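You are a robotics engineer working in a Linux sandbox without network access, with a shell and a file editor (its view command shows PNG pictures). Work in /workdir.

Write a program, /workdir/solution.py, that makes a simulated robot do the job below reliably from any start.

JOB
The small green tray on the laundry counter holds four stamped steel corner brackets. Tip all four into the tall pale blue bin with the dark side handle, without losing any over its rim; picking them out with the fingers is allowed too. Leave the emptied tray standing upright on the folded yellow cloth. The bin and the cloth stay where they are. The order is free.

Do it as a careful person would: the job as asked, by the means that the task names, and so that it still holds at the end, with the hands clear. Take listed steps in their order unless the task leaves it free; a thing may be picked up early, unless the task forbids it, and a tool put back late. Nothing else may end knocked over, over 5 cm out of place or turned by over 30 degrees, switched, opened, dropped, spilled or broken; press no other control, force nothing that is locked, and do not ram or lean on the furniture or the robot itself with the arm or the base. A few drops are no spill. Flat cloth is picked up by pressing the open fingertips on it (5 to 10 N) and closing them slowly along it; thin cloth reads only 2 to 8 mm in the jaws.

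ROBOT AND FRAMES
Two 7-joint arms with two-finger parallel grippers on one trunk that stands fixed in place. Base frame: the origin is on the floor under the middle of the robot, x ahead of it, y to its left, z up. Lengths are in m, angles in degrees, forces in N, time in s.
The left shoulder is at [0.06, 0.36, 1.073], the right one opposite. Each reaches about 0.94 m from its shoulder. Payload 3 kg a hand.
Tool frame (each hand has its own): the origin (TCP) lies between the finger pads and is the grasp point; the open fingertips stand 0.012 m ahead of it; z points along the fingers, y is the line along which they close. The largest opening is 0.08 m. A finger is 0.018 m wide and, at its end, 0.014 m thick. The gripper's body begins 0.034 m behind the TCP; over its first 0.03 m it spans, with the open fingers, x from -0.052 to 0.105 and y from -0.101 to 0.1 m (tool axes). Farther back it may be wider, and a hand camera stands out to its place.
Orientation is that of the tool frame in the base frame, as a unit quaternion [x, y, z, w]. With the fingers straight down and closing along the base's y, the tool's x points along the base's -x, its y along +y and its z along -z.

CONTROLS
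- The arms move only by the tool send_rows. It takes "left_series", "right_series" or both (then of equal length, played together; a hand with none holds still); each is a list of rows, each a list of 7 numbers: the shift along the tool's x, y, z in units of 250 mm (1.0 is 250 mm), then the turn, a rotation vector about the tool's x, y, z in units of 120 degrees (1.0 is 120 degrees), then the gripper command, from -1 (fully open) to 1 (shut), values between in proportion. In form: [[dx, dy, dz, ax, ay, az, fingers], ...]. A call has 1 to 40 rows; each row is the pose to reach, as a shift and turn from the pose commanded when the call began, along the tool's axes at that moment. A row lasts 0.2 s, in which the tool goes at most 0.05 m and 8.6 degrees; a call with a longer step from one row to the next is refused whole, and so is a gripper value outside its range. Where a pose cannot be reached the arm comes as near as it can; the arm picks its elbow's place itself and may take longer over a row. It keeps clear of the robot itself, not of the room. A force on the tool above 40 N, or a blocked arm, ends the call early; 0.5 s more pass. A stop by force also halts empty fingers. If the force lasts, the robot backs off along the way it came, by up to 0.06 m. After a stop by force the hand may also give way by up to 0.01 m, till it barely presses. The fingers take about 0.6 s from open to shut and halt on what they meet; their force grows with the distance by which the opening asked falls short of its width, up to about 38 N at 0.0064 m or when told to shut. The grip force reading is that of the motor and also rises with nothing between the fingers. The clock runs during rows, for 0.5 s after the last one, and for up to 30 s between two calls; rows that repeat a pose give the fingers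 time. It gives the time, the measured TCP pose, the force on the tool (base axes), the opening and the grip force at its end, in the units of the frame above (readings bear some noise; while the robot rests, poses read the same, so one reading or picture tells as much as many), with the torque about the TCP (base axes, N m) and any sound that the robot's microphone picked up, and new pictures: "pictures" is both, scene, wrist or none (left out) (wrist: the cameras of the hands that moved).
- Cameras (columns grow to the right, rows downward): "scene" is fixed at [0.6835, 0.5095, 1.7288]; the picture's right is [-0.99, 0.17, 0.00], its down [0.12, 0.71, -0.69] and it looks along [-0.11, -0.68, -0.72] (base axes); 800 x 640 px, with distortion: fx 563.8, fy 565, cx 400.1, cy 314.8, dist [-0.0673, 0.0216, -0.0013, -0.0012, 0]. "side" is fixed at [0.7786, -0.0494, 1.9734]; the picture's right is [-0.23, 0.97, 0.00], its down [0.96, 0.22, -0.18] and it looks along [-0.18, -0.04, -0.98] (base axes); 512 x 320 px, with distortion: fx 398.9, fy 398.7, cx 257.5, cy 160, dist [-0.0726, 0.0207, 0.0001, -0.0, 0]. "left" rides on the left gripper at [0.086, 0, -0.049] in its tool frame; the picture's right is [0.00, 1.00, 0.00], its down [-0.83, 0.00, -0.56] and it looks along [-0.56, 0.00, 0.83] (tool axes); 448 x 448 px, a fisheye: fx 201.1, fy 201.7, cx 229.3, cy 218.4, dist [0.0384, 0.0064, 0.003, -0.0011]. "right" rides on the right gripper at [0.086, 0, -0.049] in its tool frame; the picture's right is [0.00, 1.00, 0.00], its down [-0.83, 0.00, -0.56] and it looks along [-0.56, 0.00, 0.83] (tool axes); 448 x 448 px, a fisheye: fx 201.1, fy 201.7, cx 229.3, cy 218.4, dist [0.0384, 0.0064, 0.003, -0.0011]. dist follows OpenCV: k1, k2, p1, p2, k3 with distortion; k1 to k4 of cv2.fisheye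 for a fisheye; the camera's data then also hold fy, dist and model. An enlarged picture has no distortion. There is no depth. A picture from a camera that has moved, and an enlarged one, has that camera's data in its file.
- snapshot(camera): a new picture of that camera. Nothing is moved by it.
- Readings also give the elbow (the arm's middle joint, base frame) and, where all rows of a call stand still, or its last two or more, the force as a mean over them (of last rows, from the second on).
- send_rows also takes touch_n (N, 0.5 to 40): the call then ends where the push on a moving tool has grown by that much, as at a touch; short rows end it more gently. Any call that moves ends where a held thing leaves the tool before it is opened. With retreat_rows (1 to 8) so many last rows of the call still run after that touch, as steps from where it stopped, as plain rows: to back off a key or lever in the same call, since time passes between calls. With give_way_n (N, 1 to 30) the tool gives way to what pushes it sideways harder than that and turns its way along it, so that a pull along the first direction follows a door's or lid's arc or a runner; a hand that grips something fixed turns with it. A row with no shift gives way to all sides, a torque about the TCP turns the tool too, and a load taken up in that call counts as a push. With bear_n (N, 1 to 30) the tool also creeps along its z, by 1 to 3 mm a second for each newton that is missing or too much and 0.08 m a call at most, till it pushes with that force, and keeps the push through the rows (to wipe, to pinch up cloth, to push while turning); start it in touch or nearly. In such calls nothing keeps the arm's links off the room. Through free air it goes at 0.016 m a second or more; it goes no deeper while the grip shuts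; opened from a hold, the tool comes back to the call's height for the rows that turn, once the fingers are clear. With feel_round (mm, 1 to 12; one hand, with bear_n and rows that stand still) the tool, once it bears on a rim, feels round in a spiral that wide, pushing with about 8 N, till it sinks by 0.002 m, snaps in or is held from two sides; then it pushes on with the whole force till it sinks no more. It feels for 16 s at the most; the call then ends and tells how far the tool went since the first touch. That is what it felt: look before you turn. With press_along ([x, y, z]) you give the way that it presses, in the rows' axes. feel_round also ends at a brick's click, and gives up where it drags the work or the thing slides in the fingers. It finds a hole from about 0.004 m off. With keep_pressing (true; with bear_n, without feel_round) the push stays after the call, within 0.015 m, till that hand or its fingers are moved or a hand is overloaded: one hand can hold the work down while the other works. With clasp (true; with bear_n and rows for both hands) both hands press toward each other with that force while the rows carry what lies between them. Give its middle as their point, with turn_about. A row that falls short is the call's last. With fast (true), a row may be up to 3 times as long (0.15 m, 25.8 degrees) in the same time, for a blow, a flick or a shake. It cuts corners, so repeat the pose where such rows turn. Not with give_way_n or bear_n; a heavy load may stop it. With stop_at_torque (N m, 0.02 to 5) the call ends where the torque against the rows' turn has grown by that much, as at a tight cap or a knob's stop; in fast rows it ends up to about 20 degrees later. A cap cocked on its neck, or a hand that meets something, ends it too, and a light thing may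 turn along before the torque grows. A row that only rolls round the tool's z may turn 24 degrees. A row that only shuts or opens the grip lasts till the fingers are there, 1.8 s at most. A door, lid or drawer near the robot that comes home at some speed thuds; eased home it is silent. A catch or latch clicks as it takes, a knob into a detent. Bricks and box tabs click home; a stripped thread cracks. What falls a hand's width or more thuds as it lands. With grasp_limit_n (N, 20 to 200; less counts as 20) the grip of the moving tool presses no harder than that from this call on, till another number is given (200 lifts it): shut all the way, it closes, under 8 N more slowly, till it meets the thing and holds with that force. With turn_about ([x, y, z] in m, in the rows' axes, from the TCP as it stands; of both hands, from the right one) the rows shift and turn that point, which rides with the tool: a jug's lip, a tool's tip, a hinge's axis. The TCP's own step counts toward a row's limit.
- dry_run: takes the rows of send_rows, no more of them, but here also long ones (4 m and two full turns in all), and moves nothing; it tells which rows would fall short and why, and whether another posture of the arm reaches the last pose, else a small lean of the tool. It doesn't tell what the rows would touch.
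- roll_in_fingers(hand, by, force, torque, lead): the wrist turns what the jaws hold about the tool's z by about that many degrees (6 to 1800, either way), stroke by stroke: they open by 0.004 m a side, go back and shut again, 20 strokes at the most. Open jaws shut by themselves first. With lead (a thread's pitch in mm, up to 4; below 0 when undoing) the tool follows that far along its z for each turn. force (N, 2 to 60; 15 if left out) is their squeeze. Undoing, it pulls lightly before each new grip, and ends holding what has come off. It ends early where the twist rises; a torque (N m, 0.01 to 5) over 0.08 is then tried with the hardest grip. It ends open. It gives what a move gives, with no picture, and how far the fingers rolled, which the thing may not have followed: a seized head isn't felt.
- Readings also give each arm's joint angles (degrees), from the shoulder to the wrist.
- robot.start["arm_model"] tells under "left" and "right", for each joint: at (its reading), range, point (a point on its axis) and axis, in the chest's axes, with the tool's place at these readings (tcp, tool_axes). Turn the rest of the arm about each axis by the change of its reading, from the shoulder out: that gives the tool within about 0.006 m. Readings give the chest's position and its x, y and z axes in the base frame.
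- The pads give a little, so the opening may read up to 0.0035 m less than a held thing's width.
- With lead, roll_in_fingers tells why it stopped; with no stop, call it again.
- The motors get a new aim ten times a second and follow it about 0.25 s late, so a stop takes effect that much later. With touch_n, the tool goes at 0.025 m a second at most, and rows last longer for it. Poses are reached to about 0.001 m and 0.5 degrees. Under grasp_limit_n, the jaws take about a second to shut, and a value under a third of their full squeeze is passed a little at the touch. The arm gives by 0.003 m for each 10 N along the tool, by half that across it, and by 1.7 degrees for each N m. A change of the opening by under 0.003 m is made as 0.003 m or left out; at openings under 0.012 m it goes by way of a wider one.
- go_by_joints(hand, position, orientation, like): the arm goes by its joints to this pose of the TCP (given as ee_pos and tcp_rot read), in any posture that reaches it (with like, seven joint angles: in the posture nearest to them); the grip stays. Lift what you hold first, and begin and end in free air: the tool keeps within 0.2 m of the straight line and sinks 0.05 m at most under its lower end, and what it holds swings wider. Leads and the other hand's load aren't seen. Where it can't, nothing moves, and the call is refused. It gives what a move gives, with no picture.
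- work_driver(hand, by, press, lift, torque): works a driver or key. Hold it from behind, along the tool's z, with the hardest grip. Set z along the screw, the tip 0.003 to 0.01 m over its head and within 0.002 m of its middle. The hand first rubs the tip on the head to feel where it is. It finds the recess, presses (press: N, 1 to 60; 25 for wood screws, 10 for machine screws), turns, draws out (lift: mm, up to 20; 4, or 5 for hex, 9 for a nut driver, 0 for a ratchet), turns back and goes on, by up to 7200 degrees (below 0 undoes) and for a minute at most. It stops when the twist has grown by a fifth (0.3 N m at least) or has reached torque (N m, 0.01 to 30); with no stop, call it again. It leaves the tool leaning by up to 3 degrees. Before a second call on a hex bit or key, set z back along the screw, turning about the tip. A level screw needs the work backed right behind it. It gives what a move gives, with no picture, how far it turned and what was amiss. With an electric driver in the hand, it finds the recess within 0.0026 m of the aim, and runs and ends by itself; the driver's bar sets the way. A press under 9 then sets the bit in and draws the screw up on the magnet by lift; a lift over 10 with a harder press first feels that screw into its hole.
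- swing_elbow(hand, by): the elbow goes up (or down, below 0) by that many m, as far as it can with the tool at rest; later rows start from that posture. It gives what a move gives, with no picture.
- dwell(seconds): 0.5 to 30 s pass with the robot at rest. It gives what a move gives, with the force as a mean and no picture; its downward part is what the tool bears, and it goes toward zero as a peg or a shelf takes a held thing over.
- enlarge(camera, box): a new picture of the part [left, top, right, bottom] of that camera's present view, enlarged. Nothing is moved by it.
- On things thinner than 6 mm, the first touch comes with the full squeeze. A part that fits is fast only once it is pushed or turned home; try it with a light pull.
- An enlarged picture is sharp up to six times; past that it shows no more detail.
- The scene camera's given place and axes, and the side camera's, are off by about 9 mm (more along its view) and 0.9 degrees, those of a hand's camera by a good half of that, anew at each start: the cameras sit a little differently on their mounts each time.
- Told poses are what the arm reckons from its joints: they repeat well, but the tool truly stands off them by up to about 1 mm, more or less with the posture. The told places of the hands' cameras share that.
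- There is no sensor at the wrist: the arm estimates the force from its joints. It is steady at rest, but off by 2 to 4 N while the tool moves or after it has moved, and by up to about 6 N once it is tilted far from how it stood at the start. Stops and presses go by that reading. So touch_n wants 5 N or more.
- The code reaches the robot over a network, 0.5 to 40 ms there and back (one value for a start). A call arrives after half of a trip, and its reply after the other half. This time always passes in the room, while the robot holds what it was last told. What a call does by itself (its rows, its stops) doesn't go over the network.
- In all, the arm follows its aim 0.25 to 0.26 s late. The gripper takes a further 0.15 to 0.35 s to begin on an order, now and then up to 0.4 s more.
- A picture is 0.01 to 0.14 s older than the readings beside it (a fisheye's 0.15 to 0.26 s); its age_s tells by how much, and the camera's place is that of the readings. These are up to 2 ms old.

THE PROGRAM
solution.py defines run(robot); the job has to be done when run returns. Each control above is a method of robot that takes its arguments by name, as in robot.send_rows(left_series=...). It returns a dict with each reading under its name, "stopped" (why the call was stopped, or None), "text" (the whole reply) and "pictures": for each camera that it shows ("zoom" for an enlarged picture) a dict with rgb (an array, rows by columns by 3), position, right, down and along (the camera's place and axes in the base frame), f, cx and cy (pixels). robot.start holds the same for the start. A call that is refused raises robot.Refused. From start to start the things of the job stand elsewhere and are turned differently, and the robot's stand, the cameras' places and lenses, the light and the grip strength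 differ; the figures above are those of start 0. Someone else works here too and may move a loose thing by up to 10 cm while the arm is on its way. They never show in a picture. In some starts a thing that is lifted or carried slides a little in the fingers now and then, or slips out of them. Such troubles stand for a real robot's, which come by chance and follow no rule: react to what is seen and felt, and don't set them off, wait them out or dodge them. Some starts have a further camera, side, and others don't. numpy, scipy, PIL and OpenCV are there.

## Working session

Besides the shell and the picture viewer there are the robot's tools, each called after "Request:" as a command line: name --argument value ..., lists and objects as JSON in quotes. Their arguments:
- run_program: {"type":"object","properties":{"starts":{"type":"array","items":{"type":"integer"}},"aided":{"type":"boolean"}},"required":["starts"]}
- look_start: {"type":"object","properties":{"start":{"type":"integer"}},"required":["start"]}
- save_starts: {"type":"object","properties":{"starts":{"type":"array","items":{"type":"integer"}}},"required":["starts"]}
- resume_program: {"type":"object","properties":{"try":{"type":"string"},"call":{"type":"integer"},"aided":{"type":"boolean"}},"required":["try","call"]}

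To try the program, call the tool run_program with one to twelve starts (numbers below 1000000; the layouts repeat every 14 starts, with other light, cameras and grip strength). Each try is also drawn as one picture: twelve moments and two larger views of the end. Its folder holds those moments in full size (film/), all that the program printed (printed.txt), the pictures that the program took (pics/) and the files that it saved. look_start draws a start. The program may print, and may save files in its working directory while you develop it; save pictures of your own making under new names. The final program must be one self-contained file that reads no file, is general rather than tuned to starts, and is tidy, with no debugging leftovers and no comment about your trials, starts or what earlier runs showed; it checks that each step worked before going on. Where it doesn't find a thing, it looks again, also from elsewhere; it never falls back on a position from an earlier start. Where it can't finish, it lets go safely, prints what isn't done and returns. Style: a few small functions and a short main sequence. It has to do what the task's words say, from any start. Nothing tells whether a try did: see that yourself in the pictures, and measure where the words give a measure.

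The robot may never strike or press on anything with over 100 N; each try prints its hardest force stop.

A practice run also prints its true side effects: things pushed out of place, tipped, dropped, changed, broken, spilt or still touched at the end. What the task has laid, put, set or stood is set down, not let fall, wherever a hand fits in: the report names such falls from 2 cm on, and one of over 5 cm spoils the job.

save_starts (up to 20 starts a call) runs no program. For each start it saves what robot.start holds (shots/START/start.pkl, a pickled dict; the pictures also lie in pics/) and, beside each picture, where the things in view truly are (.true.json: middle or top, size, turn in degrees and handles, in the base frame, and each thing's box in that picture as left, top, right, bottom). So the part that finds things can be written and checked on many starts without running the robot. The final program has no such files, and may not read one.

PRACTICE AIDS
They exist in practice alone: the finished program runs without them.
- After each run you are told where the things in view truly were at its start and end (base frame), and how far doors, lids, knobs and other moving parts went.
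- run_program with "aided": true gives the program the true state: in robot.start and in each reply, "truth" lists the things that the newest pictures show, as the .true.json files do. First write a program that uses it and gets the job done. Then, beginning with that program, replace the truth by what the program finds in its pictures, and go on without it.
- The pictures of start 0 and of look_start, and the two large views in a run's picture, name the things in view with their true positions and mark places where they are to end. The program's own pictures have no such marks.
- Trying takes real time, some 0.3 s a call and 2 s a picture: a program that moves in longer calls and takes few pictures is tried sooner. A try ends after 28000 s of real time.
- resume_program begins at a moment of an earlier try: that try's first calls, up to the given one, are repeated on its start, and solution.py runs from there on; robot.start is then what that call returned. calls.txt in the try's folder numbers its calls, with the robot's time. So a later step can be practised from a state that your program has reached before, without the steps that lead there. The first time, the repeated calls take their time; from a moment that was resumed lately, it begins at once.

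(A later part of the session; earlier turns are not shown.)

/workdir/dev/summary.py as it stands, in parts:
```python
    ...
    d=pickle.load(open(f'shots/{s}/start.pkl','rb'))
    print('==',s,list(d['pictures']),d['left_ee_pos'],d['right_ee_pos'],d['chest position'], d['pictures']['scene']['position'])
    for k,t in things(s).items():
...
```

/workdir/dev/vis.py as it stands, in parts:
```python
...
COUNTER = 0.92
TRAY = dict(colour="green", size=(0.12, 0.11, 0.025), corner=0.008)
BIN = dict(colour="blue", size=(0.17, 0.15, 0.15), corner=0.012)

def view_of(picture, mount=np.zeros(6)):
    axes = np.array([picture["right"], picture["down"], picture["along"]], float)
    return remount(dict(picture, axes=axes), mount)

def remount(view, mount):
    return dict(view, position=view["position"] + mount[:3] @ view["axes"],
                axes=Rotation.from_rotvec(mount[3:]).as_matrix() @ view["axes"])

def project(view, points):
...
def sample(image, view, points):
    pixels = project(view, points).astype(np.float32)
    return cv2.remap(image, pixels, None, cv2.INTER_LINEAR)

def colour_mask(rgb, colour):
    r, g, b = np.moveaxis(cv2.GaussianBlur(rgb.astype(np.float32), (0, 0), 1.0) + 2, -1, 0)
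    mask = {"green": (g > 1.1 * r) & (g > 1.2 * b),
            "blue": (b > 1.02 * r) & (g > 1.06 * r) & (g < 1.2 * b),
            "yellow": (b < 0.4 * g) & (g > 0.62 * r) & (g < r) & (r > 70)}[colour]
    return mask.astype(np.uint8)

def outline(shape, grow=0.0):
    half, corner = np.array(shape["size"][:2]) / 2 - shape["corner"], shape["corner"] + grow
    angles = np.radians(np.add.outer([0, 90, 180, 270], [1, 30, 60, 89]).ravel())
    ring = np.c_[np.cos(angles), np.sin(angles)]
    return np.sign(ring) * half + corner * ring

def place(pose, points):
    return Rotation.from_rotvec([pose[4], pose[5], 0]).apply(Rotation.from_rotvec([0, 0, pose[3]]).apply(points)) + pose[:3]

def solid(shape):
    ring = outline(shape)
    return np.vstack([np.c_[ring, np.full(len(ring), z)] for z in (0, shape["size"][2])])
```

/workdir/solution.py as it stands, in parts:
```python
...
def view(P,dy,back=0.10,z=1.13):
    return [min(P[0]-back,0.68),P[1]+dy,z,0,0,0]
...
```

View /workdir/dev/v.png

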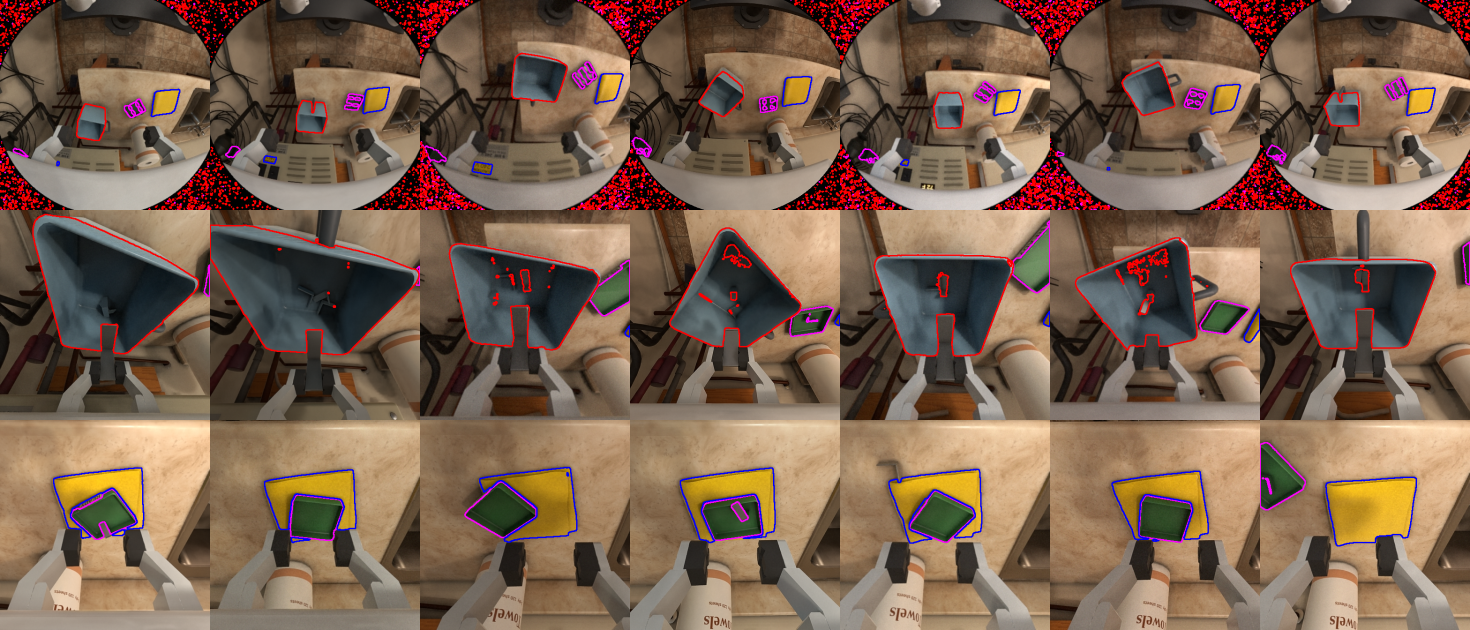

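```bash
cd /workdir/dev; python3 - <<'E'
s=open('vis.py').read()
s=s.replace("    return mask.astype(np.uint8)\n","    return cv2.morphologyEx((mask & (g > 14)).astype(np.uint8), cv2.MORPH_OPEN, np.ones((2, 2)))\n".replace("cv2.morphologyEx((mask & (g > 14)).astype(np.uint8), cv2.MORPH_OPEN, np.ones((2, 2)))","cv2.medianBlur((mask & (g > 14)).astype(np.uint8), 3)"))
s+='''
def silhouette(view, colour):
    """Points on the convex part of the outline of the largest patch of this colour."""
    contours = cv2.findContours(colour_mask(view["rgb"], colour), cv2.RETR_EXTERNAL, cv2.CHAIN_APPROX_NONE)[0]
    patch = max(contours, key=cv2.contourArea, default=None)
    if patch is None or cv2.contourArea(patch) < 200:
        return np.zeros((0, 2))
    points = patch[:, 0].astype(float)
    inside = np.all((points > 2) & (points < np.array(view["rgb"].shape[1::-1]) - 3), axis=1)
    points = points[inside & (beyond(points, points) > -2)]
    return points[::max(1, len(points) // 120)]

def beyond(points, corners):
    sides = ConvexHull(corners).equations
    return (points @ sides[:, :2].T + sides[:, 2]).max(axis=1)

def misfit(views, edges, model, pose):
    """How far, in mm, each silhouette point lies off the outline of the posed model."""
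    corners = place(pose, model)
    return np.concatenate([(beyond(e, project(v, corners)) + 0.5) * 1000 * np.linalg.norm(v["position"] - pose[:3]) / v["f"]
                           for v, e in zip(views, edges)])
'''
open('vis.py','w').write(s)
E
cat > t1.py <<'E'
from vis import *; from data import *
np.set_printoptions(precision=1,suppress=True,linewidth=160)
for shape,tag,name,key in ((TRAY,'tray','ready tray','centre'),(BIN,'bin','dehumidifier tank','top')):
  for r in RUNS[::2]:
    L=[e for e in log(r) if e['tag']==tag and e['arm']=='right'][:2]
    t=[t for t in L[0]['truth'] if t['name']==name and key in t][0]
    V=[view_of(e['pic']) for e in L]; Ed=[silhouette(v,shape['colour']) for v in V]
    pose=np.r_[t[key][:2],0.92,np.radians(t['yaw']),0,0]
    def res(x):
        sh=dict(shape,size=np.array(shape['size'])+np.r_[x[6:8],0]/1000,corner=shape['corner']+x[8]/1000)
        m=solid(sh); m[:16,:2]-=np.sign(m[:16,:2])*x[9]/1000
        return np.r_[misfit(V,Ed,m,pose+np.r_[x[:3]/1000,np.radians(x[3:6])]),x[4:6]*2,x[2]*0.2,x[9]*.2]
    o=least_squares(res,np.zeros(10),loss='soft_l1',f_scale=0.5,diff_step=None)
    print(tag,r[9:],o.x,'rms %.2f'%np.median(np.abs(o.fun)),[len(e) for e in Ed])
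E
python3 t1.py
```

```text
tray 0 [-4.8  2.5 -3.4 -0.2  3.   0.9  1.6 -1.6 -0.6  1.3] rms 0.71 [156, 124]
tray 2 [-10.8  -1.5   4.    0.8  -0.3   0.2   0.9   0.5  -2.    4. ] rms 0.93 [122, 134]
tray 4 [-8.2 -2.9  8.8  0.5  0.2  0.2 -5.6 -4.4 -8.   0.8] rms 0.23 [153, 130]
tray 6 [-0.1 -5.8  1.1 -0.5  2.4  0.7 -1.2 -3.8 -1.7  2.5] rms 0.84 [128, 123]
tray 8 [-0.8  6.1 12.5  0.6 -0.4 -0.4 -6.4 -2.2 -5.7  0.8] rms 0.25 [125, 133]
tray 10 [ 5.6 -3.5  0.3  0.5  0.5  0.  -2.8 -1.6 -3.9  1.9] rms 0.46 [123, 125]
tray 12 [ 2.1 -1.9  6.3 -0.3  1.   0.   1.2  1.9 -0.3  3.5] rms 0.37 [159, 122]
bin 0 [ 68.9  -0.2 -75.2  -1.1  -0.3   0.1 127.  111.2  13.7   4.4] rms 0.92 [121, 140]
bin 2 [-19.4  -2.4   6.4  -0.4  -0.5  -0.2 -13.1 -11.6  -1.5   3.9] rms 0.91 [126, 136]
bin 4 [-12.3  -5.1   8.1  -0.4  -0.2   1.3  -8.9  -5.4   3.5   5.9] rms 0.87 [125, 122]
bin 6 [ 1.4 -7.5 -9.  -0.5 -0.5  2.3  5.8  5.8  1.5  0. ] rms 0.95 [124, 125]
bin 8 [ -1.7  -4.3  15.2  -0.1   0.    0.2 -11.3 -10.5   0.7   4.4] rms 1.35 [121, 140]
bin 10 [-40.    9.   48.9  -0.    6.2   1.9 -76.7 -58.9  -3.6   0. ] rms 0.99 [149, 124]
bin 12 [-42.   -3.   60.9  -0.6  -0.5  -0.5 -84.2 -73.6  -3.2   7.3] rms 0.74 [121, 121]
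```

```bash
cd /workdir/dev; cat > mot.py <<'E'
import itertools
from vis import *

SHOULDER = {"left": np.array([0.06, 0.36, 1.073]), "right": np.array([0.06, -0.36, 1.073])}
DOWN = np.diag([-1.0, 1.0, -1.0])
UP = np.array([0, 0, 1.0, 0, 0, 0])


def unit(vectors):
    return vectors / (np.linalg.norm(vectors, axis=-1, keepdims=True) + 1e-12)


def heading(degrees):
    return np.array([np.cos(np.radians(degrees)), np.sin(np.radians(degrees)), 0.0])


def tool_axes(poses):
    """A hand pose is (x, y, z, yaw, lean along x, lean along y); the result's columns are the tool's axes."""
    yaw, lean_x, lean_y = np.moveaxis(np.radians(poses[..., 3:]), -1, 0)
    lean = Rotation.from_rotvec(np.stack([lean_y, -lean_x, 0 * yaw], -1))
    return (lean * Rotation.from_rotvec(np.stack([0 * yaw, 0 * yaw, yaw], -1))).as_matrix() @ DOWN


def wrist_turn(side, poses):
    """About what the last joint reads at these poses."""
    out = poses[..., :2] - SHOULDER[side][:2] - 0.0036 * poses[..., 4:]
    return (np.degrees(np.arctan2(out[..., 1], out[..., 0])) - poses[..., 3]) * (1 if side == "right" else -1)


def hand_pose(side, position, axes):
    """The hand pose with these tool axes, its yaw counted within the wrist's range."""
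    along = axes[:, 2]
    pose = np.r_[position, 0, unit(along[:2]) * np.degrees(np.arccos(np.clip(-along[2], -1, 1)))]
    turn = tool_axes(pose).T @ axes
    pose[3] = np.degrees(np.arctan2(turn[0, 1], turn[0, 0]))
    return min((pose + [0, 0, 0, k, 0, 0] for k in (-360, 0, 360)), key=lambda p: abs(wrist_turn(side, p) + 45))


def wrist_centre(side, poses):
    along = tool_axes(poses)[..., 2]
    flange = poses[..., :3] - 0.207 * along
    back = SHOULDER[side] - flange
    return flange + 0.088 * unit(back - np.sum(back * along, -1, keepdims=True) * along)


def reachable(side, poses):
    stretch = np.linalg.norm(wrist_centre(side, poses) - SHOULDER[side], axis=-1)
    return bool(np.all((stretch < 0.71) & (stretch > 0.35) & (abs(wrist_turn(side, poses) + 45) < 150)))


def balls(low, high, radius):
    """Rows (x, y, z, radius) of balls that fill a box."""
    steps = [np.linspace(a + radius, b - radius, int(np.ceil((b - a - 2 * radius) / (1.3 * radius))) + 1)
             for a, b in zip(low, high)]
    return np.array([(*centre, radius) for centre in itertools.product(*steps)])


FINGER = np.vstack([balls((-0.009, 0, -0.009), (0.009, 0.014, 0.012), 0.003),
                    balls((-0.01, 0.002, -0.022), (0.01, 0.02, -0.008), 0.004),
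                    balls((-0.011, 0.004, -0.036), (0.011, 0.026, -0.02), 0.005)])
PALM = np.vstack([balls((-0.03, -0.102, -0.058), (0.03, 0.102, -0.034), 0.012),
                  balls((-0.033, -0.103, -0.16), (0.033, 0.103, -0.05), 0.02),
                  balls((-0.053, -0.02, -0.09), (-0.03, 0.02, -0.034), 0.01),
                  balls((0.03, -0.01, -0.095), (0.07, 0.01, -0.05), 0.01),
                  balls((0.066, -0.02, -0.075), (0.106, 0.02, -0.034), 0.01),
                  balls((-0.049, -0.049, -0.31), (0.049, 0.049, -0.09), 0.049)])


def hand_shape(opening, load=np.zeros((0, 4))):
    finger = FINGER + [0, opening / 2, 0, 0]
    return np.vstack([PALM, finger, finger * [1, -1, 1, 1], load])


def block(centre, size, axes=np.eye(3), margin=0.0):
    return np.asarray(centre, float), np.asarray(size) / 2, axes, margin


def clearance(side, poses, shape, blocks):
    """For each pose, the least gap between hand, wrist or forearm and the blocks, less their margins."""
    poses = np.atleast_2d(poses)
    wrist = wrist_centre(side, poses)
    back = unit(SHOULDER[side] - wrist)
    across = unit(np.cross(back, UP[:3]))
    forearm = [wrist + k * unit(back + 0.15 * UP[:3]) + s * across for k in (0, 0.08, 0.16) for s in (-0.06, 0, 0.06)]
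    centres = np.hstack([shape[:, :3] @ tool_axes(poses).transpose(0, 2, 1) + poses[:, None, :3], np.stack(forearm, 1)])
    radii = np.r_[shape[:, 3], np.full(len(forearm), 0.055)]
    gaps = np.full(len(poses), np.inf)
    for centre, half, axes, margin in blocks:
        out = np.abs((centres - centre) @ axes) - half
        distance = np.linalg.norm(np.maximum(out, 0), axis=-1) + np.minimum(out.max(-1), 0)
        gaps = np.minimum(gaps, (distance - radii).min(1) - margin)
    return gaps


def spread(poses, step):
    """Poses along the straight legs between these, at most `step` and 7 degrees apart, without the first."""
    legs = []
    for a, b in zip(poses, poses[1:]):
        change = b - a
        count = max(np.linalg.norm(change[:3]) / step, (abs(change[3]) + np.linalg.norm(change[4:])) / 7)
        legs.append(np.linspace(a, b, int(count) + 2)[1:])
    return np.vstack(legs)


def find_route(side, start, goal, shape, blocks):
    """The way points of the shortest of a few simple ways from start to goal that is in reach and clear."""
    least = min(0, clearance(side, start, shape, blocks)[0]) - 1e-3

    def clear(a, b):
        leg = spread([a, b], 0.015)
        return reachable(side, leg[1:]) and clearance(side, leg, shape, blocks).min() >= least

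    def exits(pose):
        raised = (np.r_[pose[0] - back, pose[1] + aside, max(pose[2], COUNTER + height), pose[3:]]
                  for height in (0.21, 0.25) for aside in (0, 0.06, -0.06) for back in (0, 0.05, 0.1, 0.16))
        return [[]] + [[p] for p in itertools.islice((p for p in raised if clear(pose, p)), 5)]

    if clear(start, goal):
        return [goal]
    ways = [np.array([start, *a, *b, goal]) for a, b in itertools.product(exits(start), exits(goal))]
    ways.sort(key=lambda way: np.linalg.norm(np.diff(way[:, :3], axis=0), axis=1).sum())
    return next((list(way[1:]) for way in ways if all(map(clear, way, way[1:]))), None)


class Arm:
    """One arm: its pose, its moves and its camera."""

    def __init__(self, robot, side):
        self.robot, self.side, self.reading = robot, side, robot.start
        self.opening, self.mount = self.read("gripper_width"), np.zeros(6)
        camera = view_of(robot.start["pictures"][side])
        position, axes = self.frame()
        self.lens = dict(camera, position=(camera["position"] - position) @ axes, axes=camera["axes"] @ axes)

    def read(self, name):
        return self.reading[f"{self.side}_{name}"]

    def frame(self):
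        return np.array(self.read("ee_pos")), Rotation.from_quat(self.read("tcp_rot")).as_matrix()

    def pose(self):
        return hand_pose(self.side, *self.frame())

    def move(self, poses, opening=None, step=0.025, rest=0, **options):
        """Go through the poses; False if the robot stopped on the way."""
        self.opening = self.opening if opening is None else opening
        path = spread([self.pose(), *poses, *[poses[-1]] * rest], step)
        for part in np.array_split(path, len(path) // 25 + 1):
            position, axes = self.frame()
            turns = Rotation.from_matrix(axes.T @ tool_axes(part)).as_rotvec(degrees=True)
            grip = np.full(len(part), np.clip(1 - self.opening / 0.04, -1, 1))
            rows = np.c_[(part[:, :3] - position) @ axes / 0.25, turns / 120, grip]
            self.reading = self.robot.send_rows(**{f"{self.side}_series": rows.tolist()}, **options)
            if self.reading["stopped"]:
                return False
        return np.linalg.norm(self.frame()[0] - path[-1, :3]) < 0.006

    def wide_view(self):
        return view_of(self.robot.snapshot(camera=self.side)["pictures"][self.side], self.mount)

    def close_view(self, target, radius):
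        position, axes = self.frame()
        ring = np.array([target + radius * heading(a) + [0, 0, z] for a in range(0, 360, 30) for z in (-0.01, 0.025)])
        pixels = project(self.lens, (ring - position) @ axes)
        half = np.clip(np.ptp(pixels, axis=0).max() / 2, 38, 150)
        middle = np.clip((pixels.min(0) + pixels.max(0)) / 2, half, np.array(self.lens["rgb"].shape[1::-1]) - half)
        box = [int(v) for v in (*(middle - half), *(middle + half))]
        return view_of(self.robot.enlarge(camera=self.side, box=box)["pictures"]["zoom"], self.mount)


def view_poses(arm, target, turn, slant):
    """Hand poses that look down on the target from one side, the best first."""
    out = target - SHOULDER[arm.side]
    bearing = np.degrees(np.arctan2(out[1], out[0])) / 2
    for extra, height, lean, share in sorted(itertools.product((0, 8, 16, 24), (0.24, 0.28), (0, 12, 24), (1, 0.6)),
                                             key=lambda o: o[0] + 200 * o[1] + o[2] / 3 - 20 * o[3]):
        yaw = bearing + share * turn
        if lean - 30 <= slant + extra - 34 <= lean + 2:
            pose = np.r_[0, 0, 0, yaw, lean * heading(yaw)[:2]]
            eye = target + height * (UP[:3] - np.tan(np.radians(slant + extra)) * heading(yaw))
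            pose[:3] = eye - tool_axes(pose) @ arm.lens["position"]
            yield pose


def fixtures(edge):
    return [block((edge + 1, 0, COUNTER - 0.5), (2, 3, 1)),
            block((edge + 0.84, 0, COUNTER + 0.735), (1, 3, 1), margin=0.015),
            block((edge + 0.91, 0, COUNTER), (1, 3, 1), margin=0.01)]


def bin_blocks(pose):
    axes = Rotation.from_rotvec([0, 0, pose[3]]).as_matrix()
    return [block(pose[:3] + [0, 0, 0.075], BIN["size"], axes, 0.012),
            block(pose[:3] + [0, 0, 0.085], (0.016, 0.25, 0.1), axes, 0.012)]
E
cat > collect.py <<'E'
import sys,pickle
from mot import *
def get(tr,name,key='centre'): return [t for t in tr if t['name']==name and key in t]
class Rec:
    def __init__(s,robot): s.r=robot; s.start=robot.start; s.truth=robot.start['truth']; s.Refused=robot.Refused
    def __getattr__(s,n):
        def f(**kw):
            o=getattr(s.r,n)(**kw)
            if o.get('pictures'): s.truth=o.get('truth')
            if o['stopped'] or 'out of reach' in o['text']: print('!',o.get('time_s'),o['stopped'],[l for l in o['text'].split('\n') if 'reach' in l])
            return o
        return f
def run(robot):
    sys.stdout=open('out.txt','w',buffering=1); log=[]
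    try: job(Rec(robot),log)
    except Exception:
        import traceback; traceback.print_exc(file=sys.stdout)
    pickle.dump(log,open('log.pkl','wb'))
def job(robot,log):
    rng=np.random.default_rng(int(abs(robot.start['left_ee_pos'][0]*1e4)))
    R,L=Arm(robot,'right'),Arm(robot,'left')
    L.move([np.array([0.4,0.45,1.3,0,0,0])])
    t=get(robot.truth,'ready tray')[0]; b=get(robot.truth,'dehumidifier tank','top')[0]
    brs=get(robot.truth,'corner bracket')
    bp=np.r_[b['top'][:2],0.92,np.radians(b['yaw']),0,0]
    blocks=fixtures(0.49)+bin_blocks(bp)
    def go(poses,opening,**kw):
        for p in poses:
            sh=hand_shape(opening)
            if reachable('right',p) and clearance('right',p,sh,blocks)[0]>=0:
                way=find_route('right',R.pose(),p,sh,blocks)
                if way: R.move(way,opening,**kw); return p
    def look(target,tag,rad=0.1):
        V=[]
        for turn,slant in ((-45,26),(0,6),(45,26)):
            p=go(view_poses(R,target,turn,slant),0.08,rest=1)
            print(tag,None if p is None else p.round(2),R.read('joint angles')[6],wrist_turn('right',R.pose()).round())
            if p is not None: V.append(R.close_view(target,rad))
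        log.append(dict(tag=tag,views=V,truth=robot.truth,target=target))
    go([np.array([0.52,-0.12,1.28,0,10,0])],0.08,rest=1)
    log.append(dict(tag='survey',views=[R.wide_view()],truth=robot.truth))
    tray=np.array(t['centre'])
    look(tray,'tray')
    brs.sort(key=lambda t:np.linalg.norm(t['centre']-SHOULDER['right']))
    for k,br in enumerate(brs[:3]):
        now=[x for x in get(robot.truth,'corner bracket') if np.linalg.norm(np.subtract(x['centre'],br['centre']))<0.003]
        if not now: continue
        e=heading(br['yaw']); p=br['centre']-0.019*e; p[2]=0.959
        c=[]
        for q,l in itertools.product((90,270,0,180),(0,12,-12,22,-22)):
            x=heading(br['yaw']+q); g=np.r_[p,br['yaw']+q,l*x[:2]]; g=hand_pose('right',p,tool_axes(g))
            if reachable('right',np.array([g,g+0.04*UP])) and clearance('right',g,hand_shape(0.03),blocks)[0]>0: c.append((abs(l)+abs(g[3]-20)/10+(q%180==0)*10,g))
        if not c: continue
        g=min(c,key=lambda a:a[0])[1]
        if go([g+0.04*UP],0.03,rest=1) is None: continue
        log.append(dict(tag='hover',views=[R.close_view(p-[0,0,0.02],0.05)],truth=robot.truth,target=p))
        R.move([g],touch_n=8); R.move([g],0.0); print('grip',g.round(3),R.read('gripper_width'),R.read('finger_force'))
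        R.move([g+0.04*UP])
        off=np.r_[rng.uniform(-.04,.04,2),0] if k!=1 else 0.1*heading(rng.uniform(0,90) if tray[0]<0.68 else rng.uniform(100,200))
        d=tray+off; d[2]=rng.uniform(1.01,1.06)
        go([np.r_[d-[s,0,0],g[3]+rng.uniform(-30,30),rng.uniform(0,20),rng.uniform(-15,15)] for s in (0,0,0.02,0.02,0.04,0.06)],0.0)
        R.move([R.pose()],0.05)
        look(tray if k!=1 else tray+off*0.8,'mess%d'%k,0.1)
    go([np.r_[min(bp[0],0.79)-0.05,bp[1],1.16,0,l,0] for l in (0,15,25)],0.0,rest=1)
    log.append(dict(tag='bin',views=[R.wide_view()],truth=robot.truth))
    look(np.array([0.69,0.1,0.935]),'cloth')
E
cat > ../solution.py <<'E'
import sys; sys.path.insert(0,'/workdir/dev')
from collect import run
E
python3 - <<'E'
from mot import *
import time
p=np.array([0.7,-0.1,1.0,200,10,-5.]); print(hand_pose('right',p[:3],tool_axes(p)), len(hand_shape(0.03)), tool_axes(np.array([0,0,0,0,20,0.])).round(2))
b=fixtures(.49)+bin_blocks(np.array([.62,-.27,.92,1.3,0,0])); t=time.time()
print(find_route('right',np.array([.76,-.1,.99,-10,0,0]),np.array([.62,-.27,1.1,0,0,0]),hand_shape(0.03),b),time.time()-t)
E
```

```text
[ 7.e-01 -1.e-01  1.e+00  2.e+02  1.e+01 -5.e+00] 487 [[-0.94  0.    0.34]
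 [ 0.    1.    0.  ]
 [-0.34  0.   -0.94]]
[array([  0.76,  -0.1 ,   1.13, -10.  ,   0.  ,   0.  ]), array([ 0.62, -0.27,  1.1 ,  0.  ,  0.  ,  0.  ])] 0.07252359390258789
```

Request:
run_program --starts '[19,20,21,22,17,14]' --aided true

```text
start 19: the program ran to its end; ended at 38 s after 30 calls; force stops 0; side effects: none; picture: runs/006_start19/film.png
truly, at the start (base frame, m): corner bracket middle [0.82, -0.063, 0.944], turned 81.0 degrees; dehumidifier tank top [0.627, -0.269, 0.924], turned 77.0 degrees; corner bracket middle [0.77, -0.055, 0.944], turned 81.0 degrees; corner bracket middle [0.812, -0.112, 0.944], turned 81.0 degrees; corner bracket middle [0.762, -0.104, 0.944], turned 81.0 degrees; ready tray middle [0.791, -0.083, 0.932], turned 171.0 degrees; microfibre cloth middle [0.692, 0.212, 0.931], its own corners [[0.776, 0.321, 0.923], [0.766, 0.325, 0.928], [0.764, 0.324, 0.934], [0.778, 0.302, 0.941]], 28% lying open; first element switch middle [0.818, -0.425, 1.34], turned to 50.0 degrees (shut 0.0, open 50.0); boiler temperature dial middle [0.815, -0.47, 1.455], turned to 90.0 degrees (shut 0.0, open 180.0); second element switch middle [0.818, -0.495, 1.34], turned to 50.0 degrees (shut 0.0, open 50.0); dehumidifier tank middle [0.651, -0.275, 0.995], turned 77.0 degrees
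truly, at the end (base frame, m): corner bracket middle [0.82, -0.063, 0.944], turned 81.0 degrees; dehumidifier tank top [0.627, -0.269, 0.924], turned 77.0 degrees; corner bracket middle [0.648, -0.112, 0.94], turned -100.0 degrees; corner bracket middle [0.812, -0.112, 0.944], turned 81.0 degrees; corner bracket middle [0.762, -0.104, 0.944], turned 81.0 degrees; ready tray middle [0.791, -0.083, 0.932], turned 171.0 degrees; microfibre cloth middle [0.692, 0.212, 0.931], its own corners [[0.776, 0.321, 0.923], [0.766, 0.325, 0.928], [0.764, 0.324, 0.934], [0.778, 0.302, 0.941]], 28% lying open; paper towel roll middle [0.955, 0.094, 1.065], turned -158.0 degrees; dehumidifier tank middle [0.651, -0.275, 0.995], turned 77.0 degrees
truly, parts that move: first element switch turns from 0 (shut) to 50 (open) degrees: 50 at the start, 50 to 50 on the way, 50 at the end; boiler temperature dial turns from 0 (shut) to 180 (open) degrees: 90 at the start, 90 to 90 on the way, 90 at the end; second element switch turns from 0 (shut) to 50 (open) degrees: 50 at the start, 50 to 50 on the way, 50 at the end; pump speed dial turns from 0 (shut) to 120 (open) degrees: 60 at the start, 60 to 60 on the way, 60 at the end

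start 20: the program ran to its end; ended at 23 s after 17 calls; force stops 0; side effects: none; picture: runs/006_start20/film.png
truly, at the start (base frame, m): corner bracket middle [0.821, 0.002, 0.944], turned 12.0 degrees; dehumidifier tank top [0.667, -0.254, 0.924], turned 141.0 degrees; corner bracket middle [0.81, 0.051, 0.944], turned 12.0 degrees; corner bracket middle [0.772, -0.009, 0.944], turned 12.0 degrees; corner bracket middle [0.761, 0.04, 0.944], turned 12.0 degrees; ready tray middle [0.791, 0.021, 0.932], turned 102.0 degrees; microfibre cloth middle [0.692, 0.212, 0.931], its own corners [[0.776, 0.321, 0.923], [0.766, 0.325, 0.928], [0.764, 0.324, 0.934], [0.778, 0.302, 0.941]], 28% lying open; first element switch middle [0.818, -0.425, 1.34], turned to 50.0 degrees (shut 0.0, open 50.0); dehumidifier tank middle [0.683, -0.235, 0.995], turned 141.0 degrees; second element switch middle [0.818, -0.495, 1.34], turned to 50.0 degrees (shut 0.0, open 50.0)
truly, at the end (base frame, m): corner bracket middle [0.821, 0.002, 0.944], turned 12.0 degrees; dehumidifier tank top [0.667, -0.254, 0.924], turned 141.0 degrees; corner bracket middle [0.81, 0.051, 0.944], turned 12.0 degrees; corner bracket middle [0.772, -0.009, 0.944], turned 12.0 degrees; corner bracket middle [0.761, 0.04, 0.944], turned 12.0 degrees; ready tray middle [0.791, 0.021, 0.932], turned 102.0 degrees; microfibre cloth middle [0.692, 0.212, 0.931], its own corners [[0.776, 0.321, 0.923], [0.766, 0.325, 0.928], [0.764, 0.324, 0.934], [0.778, 0.302, 0.941]], 28% lying open; paper towel roll middle [0.997, 0.13, 1.065], turned -158.0 degrees; dehumidifier tank middle [0.683, -0.235, 0.995], turned 141.0 degrees
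truly, parts that move: first element switch turns from 0 (shut) to 50 (open) degrees: 50 at the start, 50 to 50 on the way, 50 at the end; second element switch turns from 0 (shut) to 50 (open) degrees: 50 at the start, 50 to 50 on the way, 50 at the end; pump speed dial turns from 0 (shut) to 120 (open) degrees: 60 at the start, 60 to 60 on the way, 60 at the end

start 21: the program ran to its end; ended at 57 s after 43 calls; force stops 0; side effects: none; picture: runs/006_start21/film.png
truly, at the start (base frame, m): corner bracket middle [0.58, -0.199, 0.944], turned 162.0 degrees; dehumidifier tank top [0.79, -0.268, 0.924], turned -172.0 degrees; corner bracket middle [0.564, -0.246, 0.944], turned 162.0 degrees; corner bracket middle [0.627, -0.214, 0.944], turned 162.0 degrees; corner bracket middle [0.612, -0.262, 0.944], turned 162.0 degrees; ready tray middle [0.596, -0.23, 0.932], turned -108.0 degrees; microfibre cloth middle [0.692, 0.162, 0.931], its own corners [[0.776, 0.271, 0.923], [0.766, 0.275, 0.928], [0.764, 0.274, 0.934], [0.778, 0.252, 0.941]], 28% lying open; first element switch middle [0.818, -0.475, 1.34], turned to 50.0 degrees (shut 0.0, open 50.0); boiler temperature dial middle [0.815, -0.52, 1.455], turned to 90.0 degrees (shut 0.0, open 180.0); second element switch middle [0.818, -0.545, 1.34], turned to 50.0 degrees (shut 0.0, open 50.0)
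truly, at the end (base frame, m): corner bracket middle [0.589, -0.2, 0.944], turned 144.0 degrees; dehumidifier tank top [0.79, -0.268, 0.924], turned -172.0 degrees; corner bracket middle [0.561, -0.172, 0.924], turned -14.0 degrees; corner bracket middle [0.629, -0.215, 0.944], turned 161.0 degrees; corner bracket middle [0.575, -0.237, 0.944], turned 83.0 degrees; ready tray middle [0.596, -0.23, 0.932], turned -108.0 degrees; microfibre cloth middle [0.692, 0.162, 0.931], its own corners [[0.776, 0.271, 0.923], [0.766, 0.275, 0.928], [0.764, 0.274, 0.934], [0.778, 0.252, 0.941]], 28% lying open; paper towel roll middle [0.984, 0.08, 1.065], turned -158.0 degrees; dehumidifier tank middle [0.787, -0.244, 0.995], turned -172.0 degrees
truly, parts that move: first element switch turns from 0 (shut) to 50 (open) degrees: 50 at the start, 50 to 50 on the way, 50 at the end; boiler temperature dial turns from 0 (shut) to 180 (open) degrees: 90 at the start, 90 to 90 on the way, 90 at the end; second element switch turns from 0 (shut) to 50 (open) degrees: 50 at the start, 50 to 50 on the way, 50 at the end; pump speed dial turns from 0 (shut) to 120 (open) degrees: 60 at the start, 60 to 60 on the way, 60 at the end

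start 22: the program ran to its end; ended at 72 s after 56 calls; force stops 0; side effects: none; picture: runs/006_start22/film.png
truly, at the start (base frame, m): corner bracket middle [0.576, 0.0, 0.944], turned -121.0 degrees; dehumidifier tank top [0.689, -0.218, 0.924], turned 0.0 degrees; corner bracket middle [0.619, -0.025, 0.944], turned -121.0 degrees; corner bracket middle [0.601, 0.043, 0.944], turned -121.0 degrees; corner bracket middle [0.644, 0.018, 0.944], turned -121.0 degrees; ready tray middle [0.61, 0.009, 0.932], turned -31.0 degrees; microfibre cloth middle [0.692, 0.212, 0.931], its own corners [[0.776, 0.321, 0.923], [0.766, 0.325, 0.928], [0.764, 0.324, 0.934], [0.778, 0.302, 0.941]], 28% lying open; dehumidifier tank middle [0.689, -0.243, 0.995], turned 0.0 degrees; first element switch middle [0.818, -0.425, 1.34], turned to 50.0 degrees (shut 0.0, open 50.0); second element switch middle [0.818, -0.495, 1.34], turned to 50.0 degrees (shut 0.0, open 50.0)
truly, at the end (base frame, m): corner bracket middle [0.562, -0.044, 0.94], turned 154.0 degrees; dehumidifier tank top [0.689, -0.218, 0.924], turned 0.0 degrees; corner bracket middle [0.714, 0.107, 0.939], turned 74.0 degrees; corner bracket middle [0.617, 0.039, 0.944], turned 53.0 degrees; corner bracket middle [0.644, 0.018, 0.944], turned -121.0 degrees; ready tray middle [0.61, 0.009, 0.932], turned -31.0 degrees; microfibre cloth middle [0.692, 0.212, 0.931], its own corners [[0.776, 0.321, 0.923], [0.766, 0.325, 0.928], [0.764, 0.324, 0.934], [0.778, 0.302, 0.941]], 28% lying open; paper towel roll middle [0.955, 0.085, 1.065], turned -158.0 degrees; dehumidifier tank middle [0.689, -0.243, 0.995], turned 0.0 degrees
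truly, parts that move: first element switch turns from 0 (shut) to 50 (open) degrees: 50 at the start, 50 to 50 on the way, 50 at the end; second element switch turns from 0 (shut) to 50 (open) degrees: 50 at the start, 50 to 50 on the way, 50 at the end

start 17: the program ran to its end; ended at 55 s after 43 calls; force stops 0; side effects: none; picture: runs/006_start17/film.png
truly, at the start (base frame, m): corner bracket middle [0.583, -0.046, 0.944], turned 91.0 degrees; dehumidifier tank top [0.811, -0.243, 0.924], turned 118.0 degrees; corner bracket middle [0.533, -0.046, 0.944], turned 91.0 degrees; corner bracket middle [0.583, -0.096, 0.944], turned 91.0 degrees; corner bracket middle [0.533, -0.096, 0.944], turned 91.0 degrees; ready tray middle [0.558, -0.071, 0.932], turned -179.0 degrees; microfibre cloth middle [0.692, 0.212, 0.931], its own corners [[0.776, 0.321, 0.923], [0.766, 0.325, 0.928], [0.764, 0.324, 0.934], [0.778, 0.302, 0.941]], 28% lying open; first element switch middle [0.818, -0.425, 1.34], turned to 50.0 degrees (shut 0.0, open 50.0)
truly, at the end (base frame, m): corner bracket middle [0.583, -0.046, 0.944], turned 91.0 degrees; dehumidifier tank top [0.811, -0.243, 0.924], turned 118.0 degrees; corner bracket middle [0.555, 0.065, 0.928], turned 87.0 degrees; corner bracket middle [0.583, -0.102, 0.944], turned 92.0 degrees; corner bracket middle [0.563, -0.053, 0.926], turned -74.0 degrees; ready tray middle [0.558, -0.071, 0.932], turned -179.0 degrees; microfibre cloth middle [0.692, 0.212, 0.931], its own corners [[0.776, 0.321, 0.923], [0.766, 0.325, 0.928], [0.764, 0.324, 0.934], [0.778, 0.302, 0.941]], 28% lying open; paper towel roll middle [0.955, 0.063, 1.065], turned -158.0 degrees; dehumidifier tank middle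 [0.833, -0.231, 0.995], turned 118.0 degrees
truly, parts that move: first element switch turns from 0 (shut) to 50 (open) degrees: 50 at the start, 50 to 50 on the way, 50 at the end; pump speed dial turns from 0 (shut) to 120 (open) degrees: 60 at the start, 60 to 60 on the way, 60 at the end

start 14: the program ran to its end; ended at 60 s after 43 calls; force stops 0; side effects: none; picture: runs/006_start14/film.png
truly, at the start (base frame, m): corner bracket middle [0.698, -0.005, 0.944], turned -145.0 degrees; dehumidifier tank top [0.79, -0.289, 0.924], turned 165.0 degrees; corner bracket middle [0.727, -0.046, 0.944], turned -145.0 degrees; corner bracket middle [0.739, 0.024, 0.944], turned -145.0 degrees; corner bracket middle [0.768, -0.017, 0.944], turned -145.0 degrees; ready tray middle [0.733, -0.011, 0.932], turned -55.0 degrees; microfibre cloth middle [0.692, 0.212, 0.931], its own corners [[0.776, 0.321, 0.923], [0.766, 0.325, 0.928], [0.764, 0.324, 0.934], [0.778, 0.302, 0.941]], 28% lying open; first element switch middle [0.818, -0.425, 1.34], turned to 50.0 degrees (shut 0.0, open 50.0)
truly, at the end (base frame, m): corner bracket middle [0.708, 0.007, 0.932], turned -21.0 degrees; dehumidifier tank top [0.79, -0.289, 0.924], turned 165.0 degrees; corner bracket middle [0.727, -0.046, 0.944], turned -146.0 degrees; corner bracket middle [0.752, -0.054, 0.944], turned -77.0 degrees; corner bracket middle [0.768, -0.017, 0.944], turned -145.0 degrees; ready tray middle [0.733, -0.011, 0.932], turned -55.0 degrees; microfibre cloth middle [0.692, 0.212, 0.931], its own corners [[0.776, 0.321, 0.923], [0.766, 0.325, 0.928], [0.764, 0.324, 0.934], [0.778, 0.302, 0.941]], 28% lying open; paper towel roll middle [0.955, 0.07, 1.065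], turned -158.0 degrees; dehumidifier tank middle [0.796, -0.265, 0.995], turned 165.0 degrees
truly, parts that move: first element switch turns from 0 (shut) to 50 (open) degrees: 50 at the start, 50 to 50 on the way, 50 at the end; second element switch turns from 0 (shut) to 50 (open) degrees: 50 at the start, 50 to 50 on the way, 50 at the end; boiler temperature dial turns from 0 (shut) to 180 (open) degrees: 90 at the start, 90 to 90 on the way, 90 at the end; pump speed dial turns from 0 (shut) to 120 (open) degrees: 60 at the start, 60 to 60 on the way, 60 at the end
```

```bash
cd /workdir/dev; grep -h -E '^!|grip|Error|None' ../runs/006_start*/out.txt | cut -c1-150 | head -30; grep -h '^tray' ../runs/006_start19/out.txt ../runs/006_start22/out.txt; cat > t2.py <<'E'
from vis import *; from data import *
np.set_printoptions(precision=1,suppress=True,linewidth=160)
RUNS=[f'006_start{s}' for s in (14,17,19,20,21,22)]
for r in RUNS:
    L=log(r); e=[e for e in L if e['tag']=='tray'][0]
    t=[t for t in e['truth'] if t['name']=='ready tray'][0]
    V=e['views']; Ed=[silhouette(v,'green') for v in V]
    pose=np.r_[t['centre'][:2],0.92,np.radians(t['yaw']),0,0]
    for free in (1,0):
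        def res(x):
            sh=dict(TRAY,size=np.array(TRAY['size'])+np.r_[x[9:11],0]/1000,corner=TRAY['corner']+x[11]/1000)
            m=solid(sh); m[:16,:2]-=np.sign(m[:16,:2])*x[12]/1000
            mount=np.r_[x[3:6]/1000,np.radians(x[6:9])]
            return np.r_[misfit([remount(v,mount) for v in V],Ed,m,pose+np.r_[x[:2]/1000,0,np.radians(x[2]),0,0]),x[3:6]/5,x[6:9]/0.5,x[9:]*(0.1 if free else 100)]
        o=least_squares(res,np.zeros(13),loss='soft_l1',f_scale=0.5)
        print(r[9:],'xy,yaw',o.x[:3],'mount',o.x[3:9],'shape',o.x[9:],'med %.2f'%np.median(np.abs(o.fun)))
E
python3 t2.py
```

```text
grip [ 7.14e-01  6.00e-03  9.59e-01 -5.50e+01  0.00e+00  0.00e+00] 0.0024 38.8
grip [ 0.755  0.035  0.959 35.     9.83   6.883] 0.0151 39.3
grip [ 0.533 -0.115  0.959  1.     0.     0.   ] 0.002 27.5
grip [ 0.533 -0.065  0.959  1.     0.     0.   ] 0.002 28.0
grip [ 0.767 -0.074  0.959 -9.    11.852 -1.877] 0.0025 41.1
grip [ 0.582 -0.252  0.959 72.     0.     0.   ] 0.0018 37.9
grip [  0.63   -0.268   0.959 -18.     11.413  -3.708] 0.0155 37.9
grip [ 5.86e-01  1.60e-02  9.59e-01 -3.10e+01  0.00e+00  0.00e+00] 0.0019 29.8
grip [ 6.29e-01 -9.00e-03  9.59e-01 -3.10e+01  0.00e+00  0.00e+00] 0.0019 29.8
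grip [  0.611   0.059   0.959 -31.      0.      0.   ] 0.0019 30.0
tray [  0.73  -0.04   1.12 -34.62   0.    -0.  ] 63.3 60.0
tray [ 0.74 -0.09  1.12 10.38  0.    0.  ] 15.9 11.0
tray [ 0.73 -0.13  1.12 37.38  0.    0.  ] -12.7 -18.0
tray [ 5.800e-01  2.000e-02  1.120e+00 -2.807e+01  0.000e+00 -0.000e+00] 67.2 64.0
tray [ 0.67  0.03  1.12 16.93  0.    0.  ] 20.2 15.0
tray [ 5.900e-01 -2.000e-02  1.120e+00  6.193e+01  0.000e+00  0.000e+00] -24.6 -29.0
14 xy,yaw [0.2 1.1 0.2] mount [ 2.   4.8  7.7  0.1  0.6 -0.1] shape [-4.9 -5.2 -1.2  2.8] med 0.17
14 xy,yaw [-0.   0.9  5.3] mount [-5.1 -5.6 -6.8  2.4 -1.7  4.4] shape [ 0. -0. -0.  0.] med 0.48
17 xy,yaw [ 0.2 -0.9 -0.6] mount [-2.4  2.9 -3.5 -0.1  0.1 -0.3] shape [ 0.  -0.1 -0.4  2.4] med 0.20
17 xy,yaw [ 0.1 -1.2 -0.7] mount [-3.5  1.1 -4.   0.2 -0.  -0.5] shape [-0. -0.  0.  0.] med 0.35
19 xy,yaw [ 0.1 -1.   0.1] mount [-7.8 -0.3 -1.3 -0.2  0.   0.1] shape [ 1.6  0.2 -0.5  4.4] med 0.17
19 xy,yaw [ 1.  -0.9 -0.7] mount [-1.2 -8.1 -5.1  1.   1.3 -0.4] shape [-0.  0. -0.  0.] med 0.50
20 xy,yaw [2.2 1.8 1.9] mount [ 0.2  2.8 -3.3  0.2 -1.6  1.4] shape [-2.8 -3.1 -2.2  3.9] med 0.20
20 xy,yaw [ 2.  -0.6  0.9] mount [  0.4  -9.7 -19.3   2.8  -0.9   0.6] shape [ 0. -0. -0.  0.] med 0.54
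21 xy,yaw [-0.2  0.5 -0.4] mount [ 6.7 -0.1  4.2 -0.4 -0.1 -0.3] shape [-0.3 -0.  -0.4  3. ] med 0.19
21 xy,yaw [-0.5  0.8 -0.5] mount [ 6.4 -1.4  3.5 -0.2 -0.1 -0.5] shape [-0.  0.  0.  0.] med 0.33
22 xy,yaw [ 0.2  0.4 -0. ] mount [  7.4  -5.6 -10.2   0.1  -0.   -0.4] shape [-0.1 -0.5 -1.2  2.9] med 0.20
22 xy,yaw [ 0.2 -0.1  0.1] mount [  6.5  -6.8 -10.9   0.3  -0.1  -0.3] shape [-0. -0.  0.  0.] med 0.32
```

```bash
cd /workdir/dev; python3 - <<'E'
s=open('vis.py').read()
s=s.replace('corner=0.008)','corner=0.0075, taper=0.003)').replace('corner=0.012)','corner=0.012, taper=0.003)')
s=s.replace("""    ring = outline(shape)
    return np.vstack([np.c_[ring, np.full(len(ring), z)] for z in (0, shape["size"][2])])""","""    return np.vstack([np.insert(outline(shape, -shape["taper"]), 2, 0, axis=1),
                      np.insert(outline(shape), 2, shape["size"][2], axis=1)])""")
open('vis.py','w').write(s)
E
cat > t2.py <<'E'
from vis import *; from data import *; import geo
np.set_printoptions(precision=1,suppress=True,linewidth=160)
RUNS=[f'006_start{s}' for s in (14,17,19,20,21,22)]
MOUNT={}
for r in RUNS:
    L=log(r); e=[e for e in L if e['tag']=='tray'][0]; sv=L[0]['views'][0]
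    t=[t for t in e['truth'] if t['name']=='ready tray'][0]
    pose=np.r_[t['centre'][:2],0.92,np.radians(t['yaw']),0,0]
    for V in (e['views'],e['views']+[sv]):
        Ed=[silhouette(v,'green') for v in V]; m=solid(TRAY)
        def res(x):
            mount=np.r_[x[3:6]/1000,np.radians(x[6:9])]
            return np.r_[misfit([remount(v,mount) for v in V],Ed,m,pose+np.r_[x[:2]/1000,0,np.radians(x[2]),0,0])/3,x[3:6]/5,x[6:9]/0.4]
        o=least_squares(res,np.zeros(9),loss='soft_l1',f_scale=0.25)
        mount=np.r_[o.x[3:6]/1000,np.radians(o.x[6:9])]; MOUNT[r]=mount
        # pads in the tool frame
        cam=remount(dict(sv,position=np.array([.086,0,-.049]),axes=np.array([[0,1,0],[-.829,0,-.559],[-.559,0,.829]])),mount)
        ys,zs=np.meshgrid(np.arange(-.065,.065,.0004),np.arange(-.02,.03,.0004))
        im=sample(sv['rgb'],cam,np.stack([0*ys+.009,ys,zs],-1))
        print(r[9:],'xy,yaw',o.x[:3],'mount',o.x[3:9],'med %.2f'%np.median(np.abs(o.fun*3)),[len(x) for x in Ed])
    for y in (-.04,.04): cv2.line(im,(int((y+.065)/.0004),0),(int((y+.065)/.0004),200),(255,0,0),1)
    cv2.line(im,(0,80),(400,80),(255,0,0),1)
    globals().setdefault('ims',[]).append(cv2.resize(im[::-1,:,::-1],None,fx=1.4,fy=1.4))
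cv2.imwrite('v.png',np.vstack([np.hstack(ims[:3]),np.hstack(ims[3:])]))
pickle.dump(MOUNT,open('mount.pkl','wb'))
E
python3 t2.py
```

```text
14 xy,yaw [0.1 1.1 0.4] mount [-0.7  7.  -2.9  0.   0.  -0.1] med 0.27 [143, 143, 123]
14 xy,yaw [0.2 1.1 0.3] mount [-0.5  4.1 -3.3  0.6  0.1 -0.2] med 0.37 [143, 143, 123, 101]
17 xy,yaw [ 0.3 -0.9 -0.5] mount [-2.1  3.1 -3.5 -0.1  0.1 -0.1] med 0.22 [134, 144, 144]
17 xy,yaw [ 0.2 -0.8 -0.7] mount [-3.9  1.5 -4.2  0.3 -0.3 -0.5] med 0.32 [134, 144, 144, 213]
19 xy,yaw [ 0.3 -0.8 -0.1] mount [-7.6 -1.2 -1.2 -0.1  0.1 -0.1] med 0.23 [143, 128, 132]
19 xy,yaw [ 0.4 -0.8  0.1] mount [-8.  -1.6 -1.7  0.  -0.   0. ] med 0.42 [143, 128, 132, 137]
20 xy,yaw [ 1.8 -0.2  0.2] mount [  2.3  -0.2 -12.3   1.   -0.5   0.1] med 0.33 [138, 124, 124]
20 xy,yaw [ 2.3 -0.3  0.4] mount [  3.6   2.5 -11.9   0.6  -0.3   0.6] med 0.56 [138, 124, 124, 135]
21 xy,yaw [-0.2  0.5 -0.3] mount [ 7.  -0.5  3.8 -0.3 -0.  -0.2] med 0.21 [123, 139, 122]
21 xy,yaw [-0.3  0.4 -0.3] mount [ 6.5 -1.4  3.2 -0.1 -0.1 -0.2] med 0.39 [123, 139, 122, 168]
22 xy,yaw [0.2 0.5 0. ] mount [  7.4  -5.  -10.5  -0.   -0.   -0.3] med 0.23 [131, 140, 144]
22 xy,yaw [0.2 0.5 0. ] mount [  7.6  -5.5 -10.8   0.1   0.   -0.3] med 0.31 [131, 140, 144, 155]
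```

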